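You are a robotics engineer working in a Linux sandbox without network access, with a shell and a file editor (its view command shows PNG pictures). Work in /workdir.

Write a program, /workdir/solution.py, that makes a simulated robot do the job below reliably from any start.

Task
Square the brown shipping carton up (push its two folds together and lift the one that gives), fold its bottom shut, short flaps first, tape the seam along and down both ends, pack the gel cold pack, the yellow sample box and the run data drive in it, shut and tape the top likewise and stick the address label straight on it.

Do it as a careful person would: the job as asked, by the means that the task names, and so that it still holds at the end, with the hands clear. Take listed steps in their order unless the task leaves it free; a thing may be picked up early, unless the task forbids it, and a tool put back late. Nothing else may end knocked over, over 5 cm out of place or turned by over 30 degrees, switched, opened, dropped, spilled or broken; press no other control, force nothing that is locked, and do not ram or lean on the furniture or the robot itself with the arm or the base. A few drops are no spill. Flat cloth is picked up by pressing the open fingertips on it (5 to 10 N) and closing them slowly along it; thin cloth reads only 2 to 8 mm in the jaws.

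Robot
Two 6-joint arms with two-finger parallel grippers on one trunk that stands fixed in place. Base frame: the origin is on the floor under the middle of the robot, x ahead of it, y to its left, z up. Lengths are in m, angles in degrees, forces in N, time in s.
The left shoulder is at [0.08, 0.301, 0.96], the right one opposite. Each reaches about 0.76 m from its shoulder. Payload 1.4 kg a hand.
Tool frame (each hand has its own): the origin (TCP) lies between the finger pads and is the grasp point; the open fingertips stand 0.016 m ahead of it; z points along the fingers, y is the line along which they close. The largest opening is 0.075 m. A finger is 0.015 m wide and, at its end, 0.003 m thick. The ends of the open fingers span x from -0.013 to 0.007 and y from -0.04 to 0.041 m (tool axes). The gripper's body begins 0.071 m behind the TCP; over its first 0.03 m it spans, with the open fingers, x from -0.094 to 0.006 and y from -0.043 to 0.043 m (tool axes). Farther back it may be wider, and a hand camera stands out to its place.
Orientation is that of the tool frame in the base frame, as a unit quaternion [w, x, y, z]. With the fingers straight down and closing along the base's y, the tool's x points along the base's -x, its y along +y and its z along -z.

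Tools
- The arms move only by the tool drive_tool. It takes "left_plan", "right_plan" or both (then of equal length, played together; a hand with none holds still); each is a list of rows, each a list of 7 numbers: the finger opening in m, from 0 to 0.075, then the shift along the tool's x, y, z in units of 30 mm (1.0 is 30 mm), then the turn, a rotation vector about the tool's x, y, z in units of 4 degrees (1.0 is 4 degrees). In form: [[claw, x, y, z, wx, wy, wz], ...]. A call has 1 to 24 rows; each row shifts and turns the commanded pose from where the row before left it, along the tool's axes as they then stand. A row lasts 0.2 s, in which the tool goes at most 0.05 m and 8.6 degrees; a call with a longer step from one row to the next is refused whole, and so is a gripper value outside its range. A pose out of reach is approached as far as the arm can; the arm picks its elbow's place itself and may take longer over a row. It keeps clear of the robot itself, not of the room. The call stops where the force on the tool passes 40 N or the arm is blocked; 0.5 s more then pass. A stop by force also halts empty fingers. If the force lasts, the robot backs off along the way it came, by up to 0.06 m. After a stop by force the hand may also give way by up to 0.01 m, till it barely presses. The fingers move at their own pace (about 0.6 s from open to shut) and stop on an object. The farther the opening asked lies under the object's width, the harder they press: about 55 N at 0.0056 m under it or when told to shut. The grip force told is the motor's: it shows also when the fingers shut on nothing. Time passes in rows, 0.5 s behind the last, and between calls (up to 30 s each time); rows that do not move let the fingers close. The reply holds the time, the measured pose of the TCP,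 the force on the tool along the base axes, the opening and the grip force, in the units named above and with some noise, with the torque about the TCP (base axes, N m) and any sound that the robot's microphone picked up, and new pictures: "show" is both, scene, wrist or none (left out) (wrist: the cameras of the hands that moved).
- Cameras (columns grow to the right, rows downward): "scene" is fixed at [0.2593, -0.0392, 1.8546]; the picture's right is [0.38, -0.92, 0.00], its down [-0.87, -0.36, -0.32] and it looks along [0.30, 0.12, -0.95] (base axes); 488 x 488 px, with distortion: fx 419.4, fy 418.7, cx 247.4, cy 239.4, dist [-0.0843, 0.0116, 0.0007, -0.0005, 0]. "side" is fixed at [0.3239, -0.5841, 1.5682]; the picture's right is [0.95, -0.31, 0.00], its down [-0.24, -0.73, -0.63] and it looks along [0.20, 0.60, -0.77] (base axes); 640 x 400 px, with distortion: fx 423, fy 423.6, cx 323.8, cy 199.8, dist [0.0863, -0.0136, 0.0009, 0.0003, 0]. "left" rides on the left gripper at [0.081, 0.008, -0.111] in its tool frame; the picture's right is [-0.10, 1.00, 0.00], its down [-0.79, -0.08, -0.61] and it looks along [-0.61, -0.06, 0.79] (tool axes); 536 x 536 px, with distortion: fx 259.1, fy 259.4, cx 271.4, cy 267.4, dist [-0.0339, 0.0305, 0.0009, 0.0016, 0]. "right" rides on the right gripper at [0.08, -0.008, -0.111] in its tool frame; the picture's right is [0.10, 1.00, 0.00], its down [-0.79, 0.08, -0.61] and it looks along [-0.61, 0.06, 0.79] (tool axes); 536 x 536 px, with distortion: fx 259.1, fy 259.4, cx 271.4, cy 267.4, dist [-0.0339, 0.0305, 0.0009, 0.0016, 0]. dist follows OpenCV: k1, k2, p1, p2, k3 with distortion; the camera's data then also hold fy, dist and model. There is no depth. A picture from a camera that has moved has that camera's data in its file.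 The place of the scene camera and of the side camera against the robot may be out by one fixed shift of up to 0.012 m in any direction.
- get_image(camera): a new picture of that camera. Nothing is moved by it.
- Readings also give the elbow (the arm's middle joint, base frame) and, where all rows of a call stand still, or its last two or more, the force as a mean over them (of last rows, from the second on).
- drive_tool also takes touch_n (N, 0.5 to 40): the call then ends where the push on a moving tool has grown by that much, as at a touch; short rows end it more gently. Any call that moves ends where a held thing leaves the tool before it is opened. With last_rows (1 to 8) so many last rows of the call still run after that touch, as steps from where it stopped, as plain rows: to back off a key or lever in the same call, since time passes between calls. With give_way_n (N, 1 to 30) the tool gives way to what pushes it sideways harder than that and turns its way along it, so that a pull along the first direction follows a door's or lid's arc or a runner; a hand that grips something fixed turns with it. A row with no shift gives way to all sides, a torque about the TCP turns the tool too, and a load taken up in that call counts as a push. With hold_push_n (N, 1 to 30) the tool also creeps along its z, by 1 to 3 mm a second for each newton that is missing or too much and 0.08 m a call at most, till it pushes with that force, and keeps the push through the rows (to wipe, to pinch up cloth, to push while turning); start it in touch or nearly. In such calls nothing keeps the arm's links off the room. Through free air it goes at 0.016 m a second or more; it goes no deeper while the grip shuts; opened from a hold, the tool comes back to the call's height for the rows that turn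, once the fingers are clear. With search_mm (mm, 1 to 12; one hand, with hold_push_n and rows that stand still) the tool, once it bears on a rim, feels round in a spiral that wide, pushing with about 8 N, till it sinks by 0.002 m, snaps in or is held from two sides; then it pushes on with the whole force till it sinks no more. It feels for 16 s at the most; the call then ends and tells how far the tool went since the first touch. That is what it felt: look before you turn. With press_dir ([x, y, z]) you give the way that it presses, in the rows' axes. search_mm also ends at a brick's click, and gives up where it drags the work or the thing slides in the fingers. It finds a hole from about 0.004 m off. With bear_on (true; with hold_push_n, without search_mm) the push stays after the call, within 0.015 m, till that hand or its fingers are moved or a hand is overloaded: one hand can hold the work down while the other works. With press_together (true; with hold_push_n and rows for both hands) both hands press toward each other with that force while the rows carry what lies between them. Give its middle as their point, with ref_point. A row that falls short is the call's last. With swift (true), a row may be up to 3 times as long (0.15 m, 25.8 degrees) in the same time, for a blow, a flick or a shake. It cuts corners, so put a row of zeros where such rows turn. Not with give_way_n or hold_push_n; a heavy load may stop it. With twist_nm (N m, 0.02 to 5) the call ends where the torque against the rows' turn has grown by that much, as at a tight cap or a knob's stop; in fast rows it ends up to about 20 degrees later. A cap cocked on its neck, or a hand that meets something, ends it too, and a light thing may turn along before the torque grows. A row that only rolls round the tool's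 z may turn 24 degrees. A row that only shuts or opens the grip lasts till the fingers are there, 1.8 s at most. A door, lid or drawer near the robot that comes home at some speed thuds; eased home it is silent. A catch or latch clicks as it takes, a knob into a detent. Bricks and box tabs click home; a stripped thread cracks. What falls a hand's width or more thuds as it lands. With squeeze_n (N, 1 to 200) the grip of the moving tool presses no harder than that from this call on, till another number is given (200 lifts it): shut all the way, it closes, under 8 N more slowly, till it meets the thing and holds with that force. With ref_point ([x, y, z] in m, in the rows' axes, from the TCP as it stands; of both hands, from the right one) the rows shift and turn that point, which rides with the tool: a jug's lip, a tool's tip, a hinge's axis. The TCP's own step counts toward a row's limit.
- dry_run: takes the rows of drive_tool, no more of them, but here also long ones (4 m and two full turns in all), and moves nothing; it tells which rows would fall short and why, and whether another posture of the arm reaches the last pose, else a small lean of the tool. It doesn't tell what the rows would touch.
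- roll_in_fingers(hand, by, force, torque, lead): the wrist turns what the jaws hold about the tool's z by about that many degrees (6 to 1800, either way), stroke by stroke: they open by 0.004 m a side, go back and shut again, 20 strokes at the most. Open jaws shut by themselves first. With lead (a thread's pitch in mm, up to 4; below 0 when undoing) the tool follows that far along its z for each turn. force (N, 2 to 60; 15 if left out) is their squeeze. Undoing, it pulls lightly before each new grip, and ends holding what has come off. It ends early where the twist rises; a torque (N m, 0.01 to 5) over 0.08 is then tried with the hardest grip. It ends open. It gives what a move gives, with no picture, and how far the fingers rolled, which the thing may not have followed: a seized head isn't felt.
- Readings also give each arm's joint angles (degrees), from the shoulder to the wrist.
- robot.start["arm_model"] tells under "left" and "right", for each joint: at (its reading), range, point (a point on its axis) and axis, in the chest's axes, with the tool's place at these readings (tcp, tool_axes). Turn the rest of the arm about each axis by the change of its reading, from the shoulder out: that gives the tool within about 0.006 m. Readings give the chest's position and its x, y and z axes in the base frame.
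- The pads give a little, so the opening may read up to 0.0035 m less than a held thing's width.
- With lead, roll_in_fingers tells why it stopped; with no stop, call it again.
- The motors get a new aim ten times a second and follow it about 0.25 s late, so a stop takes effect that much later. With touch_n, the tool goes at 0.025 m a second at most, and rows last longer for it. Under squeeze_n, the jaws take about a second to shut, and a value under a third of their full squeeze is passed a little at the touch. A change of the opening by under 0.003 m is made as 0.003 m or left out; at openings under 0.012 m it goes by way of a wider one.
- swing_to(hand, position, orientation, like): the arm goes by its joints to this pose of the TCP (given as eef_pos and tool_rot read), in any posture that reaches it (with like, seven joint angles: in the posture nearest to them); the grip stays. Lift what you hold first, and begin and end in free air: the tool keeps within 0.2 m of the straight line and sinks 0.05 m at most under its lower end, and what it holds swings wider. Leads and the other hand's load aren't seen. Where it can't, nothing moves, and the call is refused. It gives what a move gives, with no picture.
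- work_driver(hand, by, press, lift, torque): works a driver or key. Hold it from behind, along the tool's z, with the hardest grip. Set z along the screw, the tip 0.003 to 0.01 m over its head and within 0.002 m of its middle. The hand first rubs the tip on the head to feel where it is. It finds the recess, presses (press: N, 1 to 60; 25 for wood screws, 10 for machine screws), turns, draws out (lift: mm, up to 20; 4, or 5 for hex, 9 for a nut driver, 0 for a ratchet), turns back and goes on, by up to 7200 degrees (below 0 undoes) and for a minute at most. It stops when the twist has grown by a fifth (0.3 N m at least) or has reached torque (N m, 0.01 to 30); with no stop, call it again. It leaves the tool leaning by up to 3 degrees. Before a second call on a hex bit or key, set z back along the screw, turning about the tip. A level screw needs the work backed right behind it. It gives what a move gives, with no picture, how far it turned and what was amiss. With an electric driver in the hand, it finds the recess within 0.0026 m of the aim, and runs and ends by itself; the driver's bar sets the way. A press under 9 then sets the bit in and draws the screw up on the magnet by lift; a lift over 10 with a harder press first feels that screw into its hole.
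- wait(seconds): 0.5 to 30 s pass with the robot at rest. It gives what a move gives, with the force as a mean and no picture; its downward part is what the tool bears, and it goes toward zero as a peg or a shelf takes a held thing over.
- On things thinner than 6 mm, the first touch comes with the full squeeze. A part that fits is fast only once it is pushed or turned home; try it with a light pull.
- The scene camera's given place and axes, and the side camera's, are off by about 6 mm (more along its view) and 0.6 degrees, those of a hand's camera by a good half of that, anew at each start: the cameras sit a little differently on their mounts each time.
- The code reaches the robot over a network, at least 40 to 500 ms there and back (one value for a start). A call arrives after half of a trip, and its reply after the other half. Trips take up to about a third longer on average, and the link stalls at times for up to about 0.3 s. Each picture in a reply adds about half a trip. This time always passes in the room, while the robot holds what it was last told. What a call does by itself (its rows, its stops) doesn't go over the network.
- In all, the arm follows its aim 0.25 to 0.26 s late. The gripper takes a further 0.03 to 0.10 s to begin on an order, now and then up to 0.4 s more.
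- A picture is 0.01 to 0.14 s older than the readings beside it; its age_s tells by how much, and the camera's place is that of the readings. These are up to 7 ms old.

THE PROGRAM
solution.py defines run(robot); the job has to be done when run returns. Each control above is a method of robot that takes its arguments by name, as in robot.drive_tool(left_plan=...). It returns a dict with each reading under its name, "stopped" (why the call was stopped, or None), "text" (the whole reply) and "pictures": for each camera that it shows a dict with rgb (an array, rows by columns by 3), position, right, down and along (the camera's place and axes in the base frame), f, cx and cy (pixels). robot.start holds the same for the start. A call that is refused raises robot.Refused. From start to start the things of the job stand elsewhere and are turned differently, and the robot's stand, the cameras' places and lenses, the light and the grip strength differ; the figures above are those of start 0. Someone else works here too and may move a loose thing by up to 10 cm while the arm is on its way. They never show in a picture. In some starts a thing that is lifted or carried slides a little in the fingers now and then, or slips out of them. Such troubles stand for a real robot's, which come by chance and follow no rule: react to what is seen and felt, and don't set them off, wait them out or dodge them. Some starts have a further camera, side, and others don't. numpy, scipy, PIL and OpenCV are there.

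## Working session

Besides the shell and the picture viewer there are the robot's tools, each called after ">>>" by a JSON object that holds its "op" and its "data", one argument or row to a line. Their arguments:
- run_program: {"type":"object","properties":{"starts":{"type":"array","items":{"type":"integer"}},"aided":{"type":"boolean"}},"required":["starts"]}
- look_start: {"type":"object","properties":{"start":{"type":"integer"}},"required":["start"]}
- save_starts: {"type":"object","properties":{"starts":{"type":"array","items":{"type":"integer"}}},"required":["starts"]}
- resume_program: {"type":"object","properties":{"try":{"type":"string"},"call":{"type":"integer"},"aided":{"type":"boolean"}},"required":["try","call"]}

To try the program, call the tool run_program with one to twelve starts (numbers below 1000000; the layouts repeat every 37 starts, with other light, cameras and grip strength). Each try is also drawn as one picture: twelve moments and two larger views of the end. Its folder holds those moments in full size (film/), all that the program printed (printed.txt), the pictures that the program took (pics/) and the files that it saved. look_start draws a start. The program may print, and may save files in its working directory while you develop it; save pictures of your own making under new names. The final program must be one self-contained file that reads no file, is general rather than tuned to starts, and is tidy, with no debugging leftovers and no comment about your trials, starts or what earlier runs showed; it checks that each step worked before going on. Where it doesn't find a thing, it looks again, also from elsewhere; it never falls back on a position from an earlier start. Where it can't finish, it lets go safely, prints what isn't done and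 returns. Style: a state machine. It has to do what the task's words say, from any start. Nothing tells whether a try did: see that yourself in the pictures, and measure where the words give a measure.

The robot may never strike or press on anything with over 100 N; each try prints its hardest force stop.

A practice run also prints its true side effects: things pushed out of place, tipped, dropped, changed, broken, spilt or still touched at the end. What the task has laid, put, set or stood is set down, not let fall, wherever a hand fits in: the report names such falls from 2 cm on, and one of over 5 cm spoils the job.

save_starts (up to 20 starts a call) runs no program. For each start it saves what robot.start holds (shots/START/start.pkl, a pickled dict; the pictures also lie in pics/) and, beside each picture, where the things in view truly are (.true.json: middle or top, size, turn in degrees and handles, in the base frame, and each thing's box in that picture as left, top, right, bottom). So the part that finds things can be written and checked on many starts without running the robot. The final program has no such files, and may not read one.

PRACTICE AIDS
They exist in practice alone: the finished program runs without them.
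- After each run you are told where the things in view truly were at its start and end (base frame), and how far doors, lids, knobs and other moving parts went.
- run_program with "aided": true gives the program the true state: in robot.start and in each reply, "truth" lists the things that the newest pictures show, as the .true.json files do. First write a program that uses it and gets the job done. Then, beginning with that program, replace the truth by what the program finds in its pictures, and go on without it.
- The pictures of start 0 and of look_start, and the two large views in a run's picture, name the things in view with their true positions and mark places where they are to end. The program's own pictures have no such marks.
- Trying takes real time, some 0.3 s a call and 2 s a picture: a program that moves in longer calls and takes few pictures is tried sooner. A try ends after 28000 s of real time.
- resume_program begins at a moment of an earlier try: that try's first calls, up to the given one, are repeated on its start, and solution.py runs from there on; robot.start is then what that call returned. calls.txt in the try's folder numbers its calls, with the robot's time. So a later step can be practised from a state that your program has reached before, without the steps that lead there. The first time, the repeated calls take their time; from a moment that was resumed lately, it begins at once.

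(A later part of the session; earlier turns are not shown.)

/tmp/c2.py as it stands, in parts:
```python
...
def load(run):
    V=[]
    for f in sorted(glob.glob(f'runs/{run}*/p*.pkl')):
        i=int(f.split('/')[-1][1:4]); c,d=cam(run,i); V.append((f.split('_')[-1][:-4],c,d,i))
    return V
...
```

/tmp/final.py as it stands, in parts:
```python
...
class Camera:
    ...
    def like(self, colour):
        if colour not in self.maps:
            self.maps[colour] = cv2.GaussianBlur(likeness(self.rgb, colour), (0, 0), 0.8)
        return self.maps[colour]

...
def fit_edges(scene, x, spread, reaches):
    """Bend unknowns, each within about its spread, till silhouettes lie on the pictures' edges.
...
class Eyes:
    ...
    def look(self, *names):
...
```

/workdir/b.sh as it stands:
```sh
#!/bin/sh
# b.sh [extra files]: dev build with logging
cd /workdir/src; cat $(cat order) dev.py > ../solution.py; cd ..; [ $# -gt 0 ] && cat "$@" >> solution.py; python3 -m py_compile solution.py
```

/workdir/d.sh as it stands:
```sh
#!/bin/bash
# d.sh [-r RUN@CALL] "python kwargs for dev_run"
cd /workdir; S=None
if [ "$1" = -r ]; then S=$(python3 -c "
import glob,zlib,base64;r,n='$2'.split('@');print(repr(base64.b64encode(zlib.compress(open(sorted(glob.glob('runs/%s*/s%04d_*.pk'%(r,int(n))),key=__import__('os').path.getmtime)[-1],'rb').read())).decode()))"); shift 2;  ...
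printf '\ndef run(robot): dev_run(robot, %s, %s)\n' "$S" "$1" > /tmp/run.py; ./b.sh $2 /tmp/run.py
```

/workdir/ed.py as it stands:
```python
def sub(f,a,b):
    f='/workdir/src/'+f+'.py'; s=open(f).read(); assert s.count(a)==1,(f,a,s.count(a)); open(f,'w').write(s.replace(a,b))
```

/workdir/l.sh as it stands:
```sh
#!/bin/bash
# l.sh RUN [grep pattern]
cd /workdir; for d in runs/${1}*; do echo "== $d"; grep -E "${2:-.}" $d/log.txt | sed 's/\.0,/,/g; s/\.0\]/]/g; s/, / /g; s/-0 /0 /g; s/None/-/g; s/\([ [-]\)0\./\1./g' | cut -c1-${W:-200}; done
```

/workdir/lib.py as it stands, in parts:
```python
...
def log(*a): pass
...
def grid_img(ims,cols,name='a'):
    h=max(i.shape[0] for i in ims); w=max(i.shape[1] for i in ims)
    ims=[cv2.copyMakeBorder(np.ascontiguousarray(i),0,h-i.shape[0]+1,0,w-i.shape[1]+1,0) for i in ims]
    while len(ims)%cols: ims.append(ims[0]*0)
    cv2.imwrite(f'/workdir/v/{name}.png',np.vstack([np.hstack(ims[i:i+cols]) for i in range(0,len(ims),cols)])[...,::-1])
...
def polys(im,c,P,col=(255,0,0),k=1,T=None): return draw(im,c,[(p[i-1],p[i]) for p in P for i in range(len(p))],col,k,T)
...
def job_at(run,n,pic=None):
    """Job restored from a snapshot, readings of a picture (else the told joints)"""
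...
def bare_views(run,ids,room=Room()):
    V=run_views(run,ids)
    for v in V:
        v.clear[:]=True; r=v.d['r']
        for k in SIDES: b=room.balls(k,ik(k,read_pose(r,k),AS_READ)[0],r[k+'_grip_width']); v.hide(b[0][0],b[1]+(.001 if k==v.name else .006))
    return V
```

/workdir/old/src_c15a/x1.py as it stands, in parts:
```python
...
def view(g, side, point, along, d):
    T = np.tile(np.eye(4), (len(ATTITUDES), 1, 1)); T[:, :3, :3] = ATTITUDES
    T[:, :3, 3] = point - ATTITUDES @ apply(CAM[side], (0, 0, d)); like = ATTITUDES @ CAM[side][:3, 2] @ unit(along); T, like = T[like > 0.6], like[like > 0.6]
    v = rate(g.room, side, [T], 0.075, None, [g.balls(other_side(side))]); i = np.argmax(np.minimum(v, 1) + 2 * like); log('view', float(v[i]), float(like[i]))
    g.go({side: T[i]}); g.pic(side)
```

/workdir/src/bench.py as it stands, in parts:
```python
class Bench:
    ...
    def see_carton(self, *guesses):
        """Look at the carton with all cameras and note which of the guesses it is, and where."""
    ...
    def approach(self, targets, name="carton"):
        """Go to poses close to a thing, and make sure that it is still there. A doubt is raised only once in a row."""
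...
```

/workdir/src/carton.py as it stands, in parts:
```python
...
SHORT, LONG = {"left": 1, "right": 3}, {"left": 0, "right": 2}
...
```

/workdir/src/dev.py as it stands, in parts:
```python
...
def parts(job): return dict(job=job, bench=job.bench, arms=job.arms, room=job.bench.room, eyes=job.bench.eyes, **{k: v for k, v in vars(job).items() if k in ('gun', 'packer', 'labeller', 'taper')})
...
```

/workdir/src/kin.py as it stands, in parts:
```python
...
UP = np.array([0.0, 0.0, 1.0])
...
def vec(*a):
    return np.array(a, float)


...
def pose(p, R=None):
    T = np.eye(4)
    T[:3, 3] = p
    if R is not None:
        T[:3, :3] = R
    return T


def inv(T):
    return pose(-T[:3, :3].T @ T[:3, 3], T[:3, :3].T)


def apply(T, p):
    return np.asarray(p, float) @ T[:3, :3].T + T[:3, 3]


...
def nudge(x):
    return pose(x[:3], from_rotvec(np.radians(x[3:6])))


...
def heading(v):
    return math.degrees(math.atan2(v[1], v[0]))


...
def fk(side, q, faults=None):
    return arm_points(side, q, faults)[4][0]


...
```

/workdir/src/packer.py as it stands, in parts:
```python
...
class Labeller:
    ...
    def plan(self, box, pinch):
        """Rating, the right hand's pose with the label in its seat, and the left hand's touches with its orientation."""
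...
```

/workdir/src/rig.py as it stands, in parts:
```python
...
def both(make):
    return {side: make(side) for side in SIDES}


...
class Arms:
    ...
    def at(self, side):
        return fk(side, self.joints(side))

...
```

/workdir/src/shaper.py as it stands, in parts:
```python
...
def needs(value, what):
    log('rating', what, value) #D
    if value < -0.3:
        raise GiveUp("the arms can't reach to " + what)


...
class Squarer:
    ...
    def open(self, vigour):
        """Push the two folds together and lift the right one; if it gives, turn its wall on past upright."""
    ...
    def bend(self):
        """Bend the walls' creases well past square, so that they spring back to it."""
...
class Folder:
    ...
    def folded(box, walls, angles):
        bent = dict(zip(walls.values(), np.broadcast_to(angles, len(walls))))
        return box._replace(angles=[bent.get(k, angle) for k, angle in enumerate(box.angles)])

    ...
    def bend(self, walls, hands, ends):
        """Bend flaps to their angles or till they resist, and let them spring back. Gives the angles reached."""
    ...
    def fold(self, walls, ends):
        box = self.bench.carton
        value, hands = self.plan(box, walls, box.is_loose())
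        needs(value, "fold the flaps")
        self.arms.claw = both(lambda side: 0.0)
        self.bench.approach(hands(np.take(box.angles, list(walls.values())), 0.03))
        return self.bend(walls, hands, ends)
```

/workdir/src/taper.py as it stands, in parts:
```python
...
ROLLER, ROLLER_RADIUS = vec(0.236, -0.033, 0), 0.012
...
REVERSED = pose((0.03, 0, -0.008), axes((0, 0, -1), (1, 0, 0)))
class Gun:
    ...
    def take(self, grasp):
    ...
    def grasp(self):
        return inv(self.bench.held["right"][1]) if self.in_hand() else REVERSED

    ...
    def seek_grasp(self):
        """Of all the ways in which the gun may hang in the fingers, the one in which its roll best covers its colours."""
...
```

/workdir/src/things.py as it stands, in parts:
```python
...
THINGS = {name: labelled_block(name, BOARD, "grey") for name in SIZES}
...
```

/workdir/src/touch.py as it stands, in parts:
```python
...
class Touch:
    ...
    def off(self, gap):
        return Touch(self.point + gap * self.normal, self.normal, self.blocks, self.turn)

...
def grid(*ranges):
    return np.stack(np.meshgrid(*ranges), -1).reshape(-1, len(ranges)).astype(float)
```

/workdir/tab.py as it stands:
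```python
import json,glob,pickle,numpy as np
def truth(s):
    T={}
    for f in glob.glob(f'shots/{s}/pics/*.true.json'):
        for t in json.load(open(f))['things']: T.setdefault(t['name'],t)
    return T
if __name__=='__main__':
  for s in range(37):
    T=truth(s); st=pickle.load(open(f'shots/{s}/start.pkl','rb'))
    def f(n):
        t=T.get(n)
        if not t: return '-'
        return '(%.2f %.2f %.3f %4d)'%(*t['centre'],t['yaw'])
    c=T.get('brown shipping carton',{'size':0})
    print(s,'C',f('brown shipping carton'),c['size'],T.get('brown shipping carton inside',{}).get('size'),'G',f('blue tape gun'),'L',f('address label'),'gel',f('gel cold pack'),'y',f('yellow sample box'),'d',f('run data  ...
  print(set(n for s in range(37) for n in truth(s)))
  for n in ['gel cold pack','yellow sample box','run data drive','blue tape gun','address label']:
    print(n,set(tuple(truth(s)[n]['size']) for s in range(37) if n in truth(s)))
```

```bash
cd /workdir; sed -n '75,100p' lib.py; cat > /tmp/t.py <<'E'
from lib import *
job=job_at('095_start190',251,99); v=bare_views('095_start190',[99])[0]; T=job.arms.at('right'); g=job.gun.grasp()
colour,hub=THINGS['tape gun'].parts[0]; hub=apply(T@inv(g),hub-0.034*UP)
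im=v.rgb.copy(); polys(im,v,hub)
print(g[:3,3],[v.rgb[y,250] for y in (20,80,130,150,170,190)])
m=(np.dstack([v.like('orange'),v.like('white'),v.like('blue')])*255).astype(np.uint8)*v.clear[...,None]
grid_img([im,m],2)
E
./p /tmp/t.py
```

```text
def job_at(run,n,pic=None):
    """Job restored from a snapshot, readings of a picture (else the told joints)"""
    class R: start=start(0)
    job=Job(R); d,f,_=pickle.load(open(sorted(glob.glob(f'/workdir/runs/{run}*/s{n:04d}_*.pk'),key=os.path.getmtime)[-1],'rb')); FAULTS.update(f)
    P=dict(job=job,bench=job.bench,arms=job.arms,room=job.bench.room,eyes=job.bench.eyes,**{k:v for k,v in vars(job).items() if k in('gun','packer','labeller','taper')})
    for m,o in P.items():
        for k,v in d.get(m,{}).items(): setattr(o,k,globals()[v[1]](*v[2]) if isinstance(v,tuple) and len(v)==3 and isinstance(v[0],str) else v)
    a=job.arms; a.reply=pk(run,pic)['r'] if pic else {**a.reply,**{k+'_joint angles':np.insert(a.told[k],2,0) for k in SIDES},**{k+'_grip_width':a.claw[k] for k in SIDES}}
    return job
import re
def sees(run):
    """(last picture id, carton, share, truth text) of the last fit for each look"""
    o={}
    for l in open(glob.glob(f'/workdir/runs/{run}*/log.txt')[0]):
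        m=re.match(r'SEE p(\d+) (\w+) (\[.*?\]) (\[.*?\]) ([\d.]+) \|(.*)',l)
        if m: o[int(m[1])]=(int(m[1]),globals()[m[2]](np.array(eval(m[3])),eval(m[4])),float(m[5]),m[6])
    return list(o.values())
def bare_views(run,ids,room=Room()):
    V=run_views(run,ids)
    for v in V:
        v.clear[:]=True; r=v.d['r']
        for k in SIDES: b=room.balls(k,ik(k,read_pose(r,k),AS_READ)[0],r[k+'_grip_width']); v.hide(b[0][0],b[1]+(.001 if k==v.name else .006))
    return V
[ 0.032  0.    -0.003] [array([137, 168, 210], dtype=uint8), array([167, 186, 219], dtype=uint8), array([190, 201, 227], dtype=uint8), array([254, 203, 163], dtype=uint8), array([255, 197, 155], dtype=uint8), array([255, 193, 140], dtype=uint8)]
```

View /workdir/v/a.png

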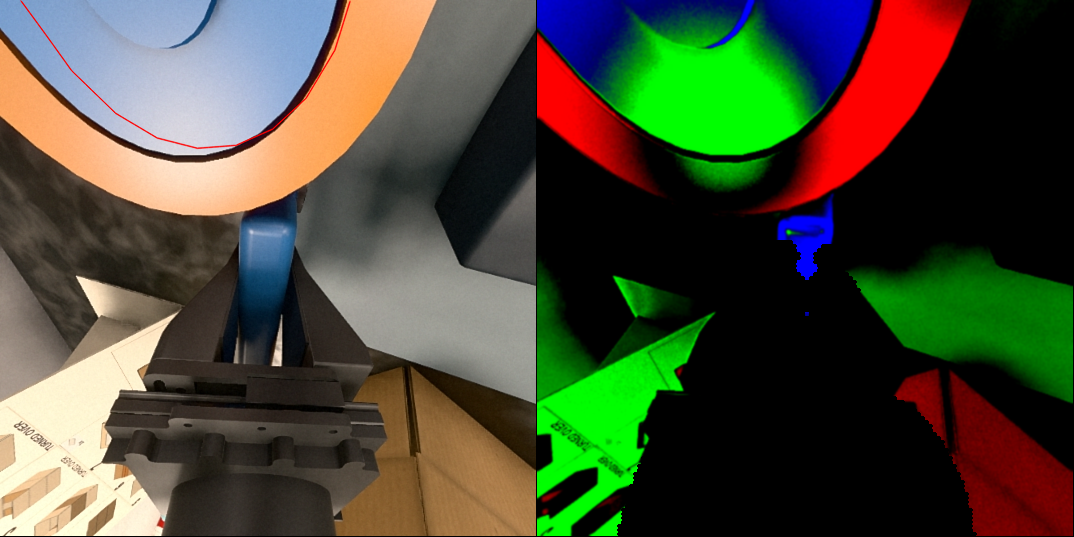

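```bash
cd /workdir; PYTHONPATH=. python3 - <<'E'
from ed import sub
sub('cam','''    "white": (ANY''','''    "shiny blue": ((192, 203, 232, 245), (0.06, 0.14, 2, 3), (0.1, 0.2, 2, 3)),
    "white": (ANY''')
sub('taper','''        view, T, (colour, hub) = self.bench.eyes.look("right")[0], self.arms.at("right"), THINGS["tape gun"].parts[0]
        hub = apply(inv(grasp), hub - 0.034 * UP)
        x, _, share = fit_edges(lambda x: [(view, view.T, colour, apply''','''        view, T = self.bench.eyes.look("right")[0], self.arms.at("right")
        hub = apply(inv(grasp), THINGS["tape gun"].parts[0][1] - 0.034 * UP)
        x, _, share = fit_edges(lambda x: [(view, view.T, "shiny blue", apply''')
sub('taper','''gain, rim = (view.like("orange") + view.like("blue") - 0.4) * view.clear, prism''','''gain, rim = (view.like("orange") + view.like("blue") - 0.4 * (1 - view.like("white"))) * view.clear, prism''')
E
./b.sh; cat > /tmp/t.py <<'E'
from lib import *
import lib
hub=apply(inv(REVERSED@pose((0,0,-.002))),THINGS['tape gun'].parts[0][1]-0.034*UP); R=[]
job=job_at('095_start190',251,99)
for d in sorted(glob.glob('/workdir/runs/09[15]_*')):
    run=d.split('/')[-1]; n=0
    for f in sorted(glob.glob(d+'/p*_right.pkl')):
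        p=pickle.load(open(f,'rb')); i=int(f.split('/')[-1][1:4])
        if p['state']!='tape' or len(p['load']['right']): continue
        v=bare_views(run,[i])[0]; T=fk('right',v.joints); o=[]
        for c in('blue','shiny blue'):
            x,_,s=fit_edges(lambda x:[(v,v.T,c,apply(T@nudge(x),hub))],np.zeros(6),(0.008,0.001,0.002,0.5,6,0.5),(60,40,25,12,6,4,3))
            o+=[*(apply(nudge(x)@inv(REVERSED),ROLLER)*1000)[[0,2]],s]
        R.append(o)
        if min(o[2],o[5])<.7 or abs(o[1]-o[4])>3:
            job.bench.eyes.look=lambda k:[v]; job.arms.reply=p['r']; g=job.gun.seek_grasp()
            print(run,i,np.round(o,2),'seek',round(heading((-g[2,2],g[0,2]))))
R=np.array(R); print(len(R),np.median(R[:,3:]-R[:,:3],0),np.percentile(np.abs(R[:,3:]-R[:,:3]),90,axis=0))
E
./p /tmp/t.py
```

```text
091_start155 121 [212.69  -5.28   0.67 212.68  -5.24   0.67] seek 0
091_start155 235 [207.47 -20.06   0.57 207.46 -19.45   0.71] seek 0
091_start172 101 [204.83 -12.06   1.   205.32 -20.69   0.71] seek 0
091_start172 107 [206.18 -20.13   0.57 206.17 -20.08   0.57] seek 0
091_start172 108 [206.29 -24.58   0.57 206.3  -22.25   0.71] seek 0
091_start172 109 [206.55 -22.38   0.57 206.52 -22.46   0.57] seek 0
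091_start172 110 [209.39  -2.91   0.33 209.39  -2.91   0.33] seek 0
091_start172 215 [202.35 -23.8    0.57 202.29 -23.32   0.71] seek 0
091_start172 216 [202.44 -28.84   0.57 202.41 -27.63   0.71] seek 0
091_start172 217 [202.79 -30.48   0.43 202.78 -29.91   0.57] seek 0
091_start172 218 [202.41 -26.58   0.57 202.23 -23.78   0.71] seek 0
091_start172 219 [202.54 -14.19   0.2  201.37 -17.05   0.4 ] seek 0
091_start172 237 [203.51 -25.2    0.57 203.26 -22.96   0.71] seek 0
091_start172 238 [203.53 -25.78   0.57 203.47 -25.85   0.57] seek 0
091_start172 239 [203.16 -28.18   0.57 203.38 -26.65   0.71] seek 0
091_start172 240 [203.32 -25.96   0.57 203.35 -25.66   0.71] seek 0
091_start172 241 [202.86 -10.79   0.2  202.86 -10.77   0.2 ] seek 0
091_start177 113 [206.  -8.   0. 206.  -8.   0.] seek 105
091_start177 114 [206.  -8.   0. 206.  -8.   0.] seek 105
091_start177 118 [206.    -8.     0.   198.66 -19.29   0.22] seek 105
091_start177 123 [206.  -8.   0. 206.  -8.   0.] seek 102
091_start177 124 [206.  -8.   0. 206.  -8.   0.] seek 102
091_start177 128 [206.  -8.   0. 206.  -8.   0.] seek 102
091_start177 133 [206.  -8.   0. 206.  -8.   0.] seek 102
091_start177 134 [206.  -8.   0. 206.  -8.   0.] seek 102
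091_start177 138 [206.  -8.   0. 206.  -8.   0.] seek 102
091_start177 143 [206.  -8.   0. 206.  -8.   0.] seek 102
091_start177 144 [206.  -8.   0. 206.  -8.   0.] seek 102
091_start177 148 [206.  -8.   0. 206.  -8.   0.] seek 102
091_start177 153 [206.  -8.   0. 206.  -8.   0.] seek 102
091_start177 154 [206.  -8.   0. 206.  -8.   0.] seek 102
091_start178 101 [206.94  -1.9    1.   207.92 -10.26   0.86] seek 0
091_start178 223 [204.65  -4.88   0.75 203.88 -11.54   0.5 ] seek 0
091_start182 109 [207.77 -14.26   0.56 207.57 -13.81   1.  ] seek 0
091_start182 209 [207.19 -12.69   0.67 207.32 -13.     1.  ] seek 0
091_start182 216 [208.32 -19.27   0.67 208.32 -19.27   0.67] seek 0
091_start182 218 [205.05   0.86   0.67 205.05   0.86   0.67] seek 0
091_start184 101 [206.18 -21.44   0.67 206.02 -20.98   1.  ] seek 0
091_start184 108 [206.67 -27.9    0.56 206.67 -27.9    0.56] seek 0
091_start184 236 [202.77 -27.38   0.67 202.71 -27.25   1.  ] seek 0
091_start184 243 [203.43 -27.29   1.   203.94 -34.13   0.67] seek 0
095_start190 99 [207.59  -5.78   0.12 205.26  -9.06   0.11] seek 0
095_start190 100 [207.59  -5.77   0.12 205.27  -9.05   0.11] seek 0
095_start190 104 [207.3   -6.18   0.12 207.75 -34.07   0.29] seek 0
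095_start190 105 [207.29  -6.19   0.12 207.74 -33.96   0.29] seek 0
095_start190 109 [207.51  -5.89   0.12 205.38  -8.91   0.11] seek 0
095_start190 110 [207.51  -5.88   0.12 205.39  -8.87   0.11] seek 0
095_start190 114 [207.12  -6.43   0.12 207.54 -32.11   0.29] seek 0
095_start190 115 [210.29  -1.22   0.14 207.55 -32.27   0.29] seek -9
095_start190 119 [210.13  -1.43   0.14 207.56 -30.94   0.29] seek -9
095_start190 120 [210.11  -1.49   0.14 207.58 -30.92   0.29] seek -9
095_start190 124 [207.32  -6.16   0.12 207.84 -30.13   0.29] seek 0
095_start190 125 [206.    -8.     0.   207.86 -30.13   0.29] seek 0
095_start190 129 [206.    -8.     0.   207.8  -30.85   0.29] seek -9
095_start190 130 [207.32  -6.16   0.12 207.81 -30.88   0.29] seek -9
095_start195 91 [201.79 -28.59   0.67 201.77 -28.54   1.  ] seek 0
095_start203 91 [204.99 -11.26   0.67 205.04 -11.36   1.  ] seek 0
095_start207 107 [205.95 -10.32   0.67 205.97 -10.38   1.  ] seek 0
095_start207 256 [205.37  -7.84   0.67 205.3   -7.69   1.  ] seek 0
095_start207 264 [202.89  -9.75   0.67 202.87  -9.7    1.  ] seek 0
095_start207 272 [205.03 -13.3    0.67 205.04 -13.34   1.  ] seek 0
095_start207 280 [204.86 -17.29   0.67 204.92 -17.43   1.  ] seek 0
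095_start207 288 [203.96  -3.12   0.67 203.85  -2.89   1.  ] seek 0
263 [0. 0. 0.] [0.137 0.606 0.161]
```

```bash
cd /workdir; cat > /tmp/t.py <<'E'
from lib import *
hub=apply(inv(REVERSED@pose((0,0,-.002))),THINGS['tape gun'].parts[0][1]-0.034*UP)
for d in sorted(glob.glob('/workdir/runs/09[15]_*')):
    run=d.split('/')[-1]; R=[]
    for f in sorted(glob.glob(d+'/p*_right.pkl')):
        p=pickle.load(open(f,'rb')); i=int(f.split('/')[-1][1:4])
        if p['state']!='tape' or len(p['load']['right']): continue
        v=bare_views(run,[i])[0]; T=fk('right',v.joints); o=[]
        for sp in((0.008,0.001,0.002,0.5,6,0.5),(0.008,0.001,0.002,5,6,0.5)):
            x,_,s=fit_edges(lambda x:[(v,v.T,'shiny blue',apply(T@nudge(x),hub))],np.zeros(6),sp,(60,40,25,12,6,4,3))
            o+=[*(apply(nudge(x)@inv(REVERSED),ROLLER)*1000)[[1,2]],x[3],s*100]
        R.append(o)
    L=open(d+'/log.txt').read()
    if R: R=np.array(R); print(run,np.median(R,0).round(),R[:,[3,7]].min(0).round(),re.findall(r'take the tape gun (\S{3})',L)[1:2])
E
./p /tmp/t.py | tr -s ' ' | sed 's/\.\([] ]\)/\1/g'; grep -h "rips" runs/091_start172/log.txt | cut -c1-330
```

```text
091_start155 [ 31 -11 -0 100 32 -19 -3 100] [ 67 100] ['1.0']
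091_start158 [ 31 -10 -0 100 32 -17 -3 100] [100 100] ['0.4']
091_start172 [ 32 -23 -0 71 30 -26 -4 100] [20 60] ['1.0']
091_start174 [ 33 -22 -0 100 33 -21 -0 100] [100 100] ['0.4']
091_start175 [ 31 -13 -0 100 32 -19 -2 100] [100 100] ['1.0']
091_start177 [33 -8 0 0 33 -8 0 0] [0 0] ['1.0']
091_start178 [ 32 -1 -0 100 33 -7 -2 100] [50 50] ['0.9']
091_start179 [ 31 -16 -0 100 31 -22 -3 100] [80 80] ['0.9']
091_start182 [ 30 -13 -0 100 31 -20 -3 100] [67 89] ['1.0']
091_start183 [ 32 -6 -0 100 33 -8 -1 100] [100 100] ['1.0']
091_start184 [ 31 -24 -0 100 31 -29 -3 100] [ 56 100] ['0.7']
095_start185 [ 30 -12 -0 100 31 -19 -3 100] [100 100] ['0.8']
095_start190 [ 31 -31 -0 29 29 -32 -6 78] [11 78] ['0.2']
095_start195 [ 34 -28 0 100 34 -24 2 100] [100 100] ['0.6']
095_start203 [ 32 -9 -0 100 32 -14 -2 100] [100 100] ['1.0']
095_start204 [ 32 -12 -0 100 32 -14 -1 100] [100 100] ['1.0']
095_start207 [ 33 -10 0 100 33 -8 1 100] [100 71] ['1.0']
095_start208 [ 33 -6 -0 100 33 -8 -0 100] [100 100] ['1.0']
095_start212 [ 32 -9 -0 100 33 -9 -1 100] [100 100] ['1.0']
095_start213 [ 32 -16 -0 100 32 -19 -1 100] [100 100] ['1.0']
095_start214 [ 30 -13 -0 100 31 -20 -2 100] [75 75] ['1.0']
095_start218 [ 31 -8 -0 100 32 -14 -3 100] [100 100] ['1.0']
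rips {'right end': 2, 'seam': 9, 'left end': 3} | -4/-3 -4/2 -4/1* -4/1* -4/1 | -3/-3* -4/0 -3/3* -3/1* -3/1 | -3/-2 -3/3 -2/0** 0/0* 0/-3* 0/4* 0/0* 0/0* 0/0 | -2/4* -3/3 -3/0* -3/0* -3/0 [-30.0, 0.0] [54.0, 0.0]
rips {'right end': 2, 'seam': 8, 'left end': 3} | -6/-7* -8/3*! -8/3 -7/1 -7/1 | -4/-2*! -5/0 -4/5 -4/1* -4/1 | -3/0 -3/0 -3/1** -1/0* -1/-4* 0/0* 0/0* 1/1* 0/1 | -3/-2* -4/2 -4/2* -4/0**! -4/1 [-30.0, 0.0] [54.0, 12.0]
rips {'right end': 3, 'seam': 8, 'left end': 1} | -2/-4* -2/2 -2/1*! -2/1* -2/1 | -2/-3 -4/0* -3/3 -4/2* -4/2 | -4/1 -4/0 -3/0** -2/-3* -1/-2* 0/-2* 0/3* 0/0* 0/0 | -4/-4* -5/3 -5/2 -4/1 -4/1 [-30.0, 0.0] [54.0, 12.0]
```

```bash
cd /workdir; sed -i 's/(0.008,0.001,0.002,5,6,0.5)/(0.008,0.004,0.002,0.5,6,0.5)/' /tmp/t.py; ./p /tmp/t.py | tr -s ' ' | sed 's/\.\([] ]\)/\1/g; s/ \[.[0-9.]*.\]$//' | grep -E '155|172|178|182|184|190|207|214'; PYTHONPATH=. python3 - <<'E'
from ed import sub
sub('taper',"(0.008, 0.001, 0.002, 0.5, 6, 0.5)","(0.008, 0.004, 0.002, 0.5, 6, 0.5)")
E
```

```text
091_start155 [ 31 -11 -0 100 31 -9 -0 100] [ 67 100]
091_start172 [ 32 -23 -0 71 30 -14 -0 100] [20 80]
091_start178 [ 32 -1 -0 100 32 -1 -0 100] [50 50]
091_start182 [ 30 -13 -0 100 31 -12 -0 100] [ 67 100]
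091_start184 [ 31 -24 -0 100 31 -23 0 100] [56 83]
095_start190 [ 31 -31 -0 29 29 -15 -0 78] [11 78]
095_start207 [ 33 -10 0 100 33 -10 0 100] [100 100]
095_start214 [ 30 -13 -0 100 31 -15 -0 100] [ 75 100]
```

```bash
cd /workdir; head -12 src/kin.py; PYTHONPATH=. python3 - <<'E'
from ed import sub
sub('shaper','''    def fold(self, walls, ends):
        box = self.bench.carton
        value, hands = self.plan(box, walls, box.is_loose())
        needs(value, "fold the flaps")
        self.arms.claw = both(lambda side: 0.0)
        self.bench.approach(hands(np.take(box.angles, list(walls.values())), 0.03))
        return self.bend(walls, hands, ends)''','''    def fold(self, walls, ends):
        """Fold two flaps and look at the outcome: either may still stand, if its finger slid off."""
        box = self.bench.carton
        value, hands = self.plan(box, walls, box.is_loose())
        needs(value, "fold the flaps")
        self.arms.claw, starts = both(lambda side: 0.0), box.flaps(walls)
        self.bench.approach(hands(starts, 0.03))
        reached = self.bend(walls, hands, ends)
        outcomes = grid(*([rest, start] if start < 30 else [rest] for rest, start in zip(self.bench.carton.flaps(walls), starts)))
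        self.bench.see_carton(*(self.folded(box, walls, angles) for angles in outcomes))
        return reached''')
sub('shaper',"starts = rests = np.take(box.angles, list(walls.values()))","starts = rests = box.flaps(walls)")
sub('carton','''    def is_loose(self):''','''    def flaps(self, walls):
        return np.take(self.angles, list(walls.values()))

    def is_loose(self):''')
sub('job','if self.bench.see_carton().is_loose() else','if self.bench.carton.is_loose() else')
sub('job','82 - self.bench.see_carton().angles[1::2])','82 - self.bench.carton.flaps(SHORT))')
sub('job','min(self.bench.carton.angles[::2]) > 36','self.bench.carton.flaps(LONG).min() > 36')
sub('job','max(self.bench.see_carton().angles[::2]) < 15','self.bench.carton.flaps(LONG).max() < 15')
sub('job','min(box.angles[::2]) < 70','box.flaps(LONG).min() < 70')
sub('job','''        self.folder.fold(LONG, vec(90, 90))
        jammed = self.bench.carton.flaps(LONG).max() < 15
''','''        jammed = self.folder.fold(LONG, vec(90, 90)).min() < 45
''')
E
grep -n "def grid" -A3 src/*.py; grep -h -A1 "^reached" runs/0[89]*/log.txt | grep reached | awk -F'[][,]' '{a=$2+0;b=$3+0; if ((a<b?a:b)<60) print}' | tr '\n' ' '; ./d.sh -r 095_start208@536 "stop=('take_gun',), peek=('long_flaps',), again=3, most=5"
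```

```text
import math
import re
from collections import Counter, namedtuple

import numpy as np
import cv2
from scipy.spatial.transform import Rotation

SIDES = ("left", "right")
SIGN = {"left": 1.0, "right": -1.0}
UP = np.array([0.0, 0.0, 1.0])
Q_LOW = np.array([-148.0, -88.0, 2.0, -88.0, 2.0, -118.0])
src/touch.py:119:def grid(*ranges):
src/touch.py-120-    return np.stack(np.meshgrid(*ranges), -1).reshape(-1, len(ranges)).astype(float)
reached [19.083, 6.139] reached [12.948, 30.694] reached [13.972, 26.131] reached [52.374, 13.094] reached [49.474, 18.288] reached [47.429, 15.805] reached [47.875, 12.542] 
```

```bash
cd /workdir; PYTHONPATH=. python3 - <<'E'
from ed import sub
sub('job','vec(90, 90)).min() < 45','vec(90, 90)).min() < 60 and self.bench.carton.flaps(LONG).max() < 25')
E
./d.sh -r 095_start208@536 "stop=('take_gun',), peek=('long_flaps',), again=3, most=3"
```

```text
(no output)
```

>>> {"op": "resume_program", "data": {
  "try": "095_start208",
  "call": 536,
  "aided": true
}}

```text
start 208: the program ran to its end; ended at 1050 s after 50 calls; force stops 0; side effects: none; picture: runs/100_start208/film.png
truly, at the start (base frame, m): brown shipping carton middle [0.366, 0.08, 0.742], turned -110.0 degrees; gel cold pack middle [0.444, 0.504, 0.757], turned 177.0 degrees; brown shipping carton inside top [0.324, 0.095, 0.828], turned -110.0 degrees; yellow sample box middle [0.428, 0.414, 0.765], turned 173.0 degrees; run data drive middle [0.412, 0.323, 0.754], turned 169.0 degrees; address label middle [0.328, -0.468, 0.821], turned -94.0 degrees; brown shipping carton back bottom flap middle [0.22, -0.048, 0.752], turned to 0.0 degrees (shut 90.0, open 0.0); brown shipping carton back wall middle [0.308, -0.08, 0.752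], turned to 178.0 degrees (shut 90.0, open 0.0); brown shipping carton back top flap middle [0.397, -0.112, 0.752], turned to 0.0 degrees (shut 90.0, open 0.0); brown shipping carton front bottom flap middle [0.278, 0.112, 0.742], turned to 0.0 degrees (shut 90.0, open 0.0); brown shipping carton left bottom flap middle [0.293, 0.144, 0.749], turned to 0.0 degrees (shut 90.0, open 0.0); brown shipping carton left wall middle [0.378, 0.113, 0.749], turned to 2.0 degrees (shut 90.0, open 0.0); brown shipping carton front top flap middle [0.454, 0.048, 0.742], turned to 0.0 degrees (shut 90.0, open 0.0); brown shipping carton left top flap middle [0.463, 0.082, 0.749], turned to 0.0 degrees (shut 90.0, open 0.0); outgoing goods board middle [0.428, 0.414, 0.742], turned 170.0 degrees; blue tape gun middle [0.383, -0.318, 0.774], turned 6.0 degrees
truly, at the end (base frame, m): brown shipping carton middle [0.467, -0.023, 0.792], turned -44.0 degrees; brown shipping carton inside top [0.407, -0.086, 0.748], turned -44.0 degrees; yellow sample box middle [0.381, -0.116, 0.767], turned 138.0 degrees; run data drive middle [0.444, -0.075, 0.78], turned 136.0 degrees; address label middle [0.328, -0.468, 0.821], turned -94.0 degrees; brown shipping carton back top flap middle [0.374, -0.129, 0.871], turned to 49.5 degrees (shut 90.0, open 0.0); brown shipping carton left top flap middle [0.353, -0.032, 0.839], turned to 89.6 degrees (shut 90.0, open 0.0); brown shipping carton left wall middle [0.321, -0.003, 0.792], turned to 87.7 degrees (shut 90.0, open 0.0); brown shipping carton front top flap middle [0.444, -0.047, 0.872], turned to 48.8 degrees (shut 90.0, open 0.0); brown shipping carton back wall middle [0.351, -0.153, 0.792], turned to 92.3 degrees (shut 90.0, open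 0.0); brown shipping carton right top flap middle [0.465, -0.144, 0.838], turned to 92.0 degrees (shut 90.0, open 0.0); brown shipping carton back bottom flap middle [0.381, -0.122, 0.742], turned to 90.0 degrees (shut 90.0, open 0.0); outgoing goods board middle [0.428, 0.414, 0.742], turned 170.0 degrees; brown shipping carton right wall middle [0.497, -0.173, 0.792], turned to 87.7 degrees (shut 90.0, open 0.0); label feeder middle [0.354, -0.47, 0.782], turned -94.0 degrees; packing tool board middle [0.388, -0.397, 0.742], turned -94.0 degrees
truly, parts that move: brown shipping carton back bottom flap turns from 90 (shut) to 0 (open) degrees: 0 at the start, -9.3 to 90.3 on the way, 90 at the end; brown shipping carton back wall turns from 90 (shut) to 0 (open) degrees: 178 at the start, 45 to 178 on the way, 92.3 at the end; brown shipping carton back top flap turns from 90 (shut) to 0 (open) degrees: 0 at the start, -0.3 to 85.4 on the way, 49.5 at the end; brown shipping carton front bottom flap turns from 90 (shut) to 0 (open) degrees: 0 at the start, 0 to 90.3 on the way, 90 at the end; brown shipping carton left bottom flap turns from 90 (shut) to 0 (open) degrees: 0 at the start, 0 to 154 on the way, 89.7 at the end; brown shipping carton left wall turns from 90 (shut) to 0 (open) degrees: 2 at the start, 2 to 135 on the way, 87.7 at the end; brown shipping carton front top flap turns from 90 (shut) to 0 (open) degrees: 0 at the start, 0 to 85.3 on the way, 48.8 at the end; brown shipping carton left top flap turns from 90 (shut) to 0 (open) degrees: 0 at the start, 0 to 151.8 on the way, 89.6 at the end
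```

```bash
cd /workdir; W=170 ./l.sh 100 | sed 's/tilt 90 wall//; s/ b \[[^]]*\]//' | head -40
```

```text
== runs/100_start208
STATE long_flaps #536 sim 967 real 0 cpu 1
station [.41 -.09 45] .888
rating move the carton 1.0
glance carton p204 .85 .848
   squeezed l [4 126 11] [0 -5 0] r [-6 -124 7] [2 6 -1] p205 in [.354 -.006 .748 23]  88 t [89 92 0 0]
   conveyed l [-28 22 12] [2 -7 -1] r [59 -210 8] [-1 5 -0] p206 in [.407 -.085 .748 46]  88 t [89 92 0 0]
   landed l [-28 22 12] [2 -7 -1] r [59 -210 9] [-1 5 -1] p207 in [.407 -.085 .748 46]  88 t [89 92 0 0]
SEE p211 Upright [.412 -.088 46.268] [4 87 -1 100] .82 sk 3 | in [.407 -.086 .748 46]  88 t [89 92 0 0]
rating fold the flaps 1.0
glance carton p215 .868 .866
   [6 7] l [82 -8 124] [-3 -1 -1] r [-81 2 110] [3 0 -1]
   [13 12] l [75 -5 123] [-5 -2 -2] r [-75 -1 118] [5 0 -2]
   [19 23] l [68 -2 120] [-6 -2 -2] r [-61 -3 127] [7 0 -4]
   [31 37] l [55 -3 117] [-6 0 -2] r [-45 -4 123] [5 0 -3]
   [42 47] l [42 -3 108] [-5 -1 -4] r [-33 -5 113] [4 0 -5]
   [53 57] l [33 -3 98] [-4 -1 -5] r [-22 -4 101] [3 -1 -6]
   [69 65] l [23 -3 83] [-3 0 -6] r [-15 -5 88] [1 -1 -7]
   [80 80] l [19 -3 69] [-1 1 -5] r [-11 -6 69] [-1 -1 -5]
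   [87 86] l [23 -4 60] [1 1 -4] r [-14 -6 59] [-2 -1 -5]
   [83 87] l [28 -4 63] [0 -1 -5] r [-15 -6 58] [-2 -1 -5]
   [84 87] l [27 -4 62] [0 -1 -5] r [-15 -7 58] [-2 0 -5]
   [86 87] l [27 -3 60] [0 0 -6] r [-16 -7 57] [-2 0 -5]
   folded l [27 -3 60] [0 0 -6] r [-16 -7 57] [-2 0 -5] p216 in [.407 -.086 .748 46]  88 t [90 92 85 85]
reached [86.485 87.185]
SEE p220 Upright [.412 -.088 45.513] [52 84 51 100] .85 sk 3 | in [.407 -.086 .748 46]  88 t [90 92 49 50]
STATE long_flaps #586 sim 1047 real 220 cpu 6
station [.41 -.09 45] .888
STATE take_gun #586 sim 1047 real 221 cpu 7
END take_gun #586 real 221
```

```bash
cd /workdir; PYTHONPATH=. python3 - <<'E'
from ed import sub
sub('shaper','(0.068, 0.073, 0.072, 0.062)','(0.066, 0.068, 0.069, 0.062)')
E
python3 final.py /tmp/final_test.py; wc /tmp/final_test.py; ./d.sh "again=12, most=9"
```

```text
lines 2466 longest 151
undefined set()
unused set()
dev words ['log', 'told']
  2465  15440 125448 /tmp/final_test.py
```

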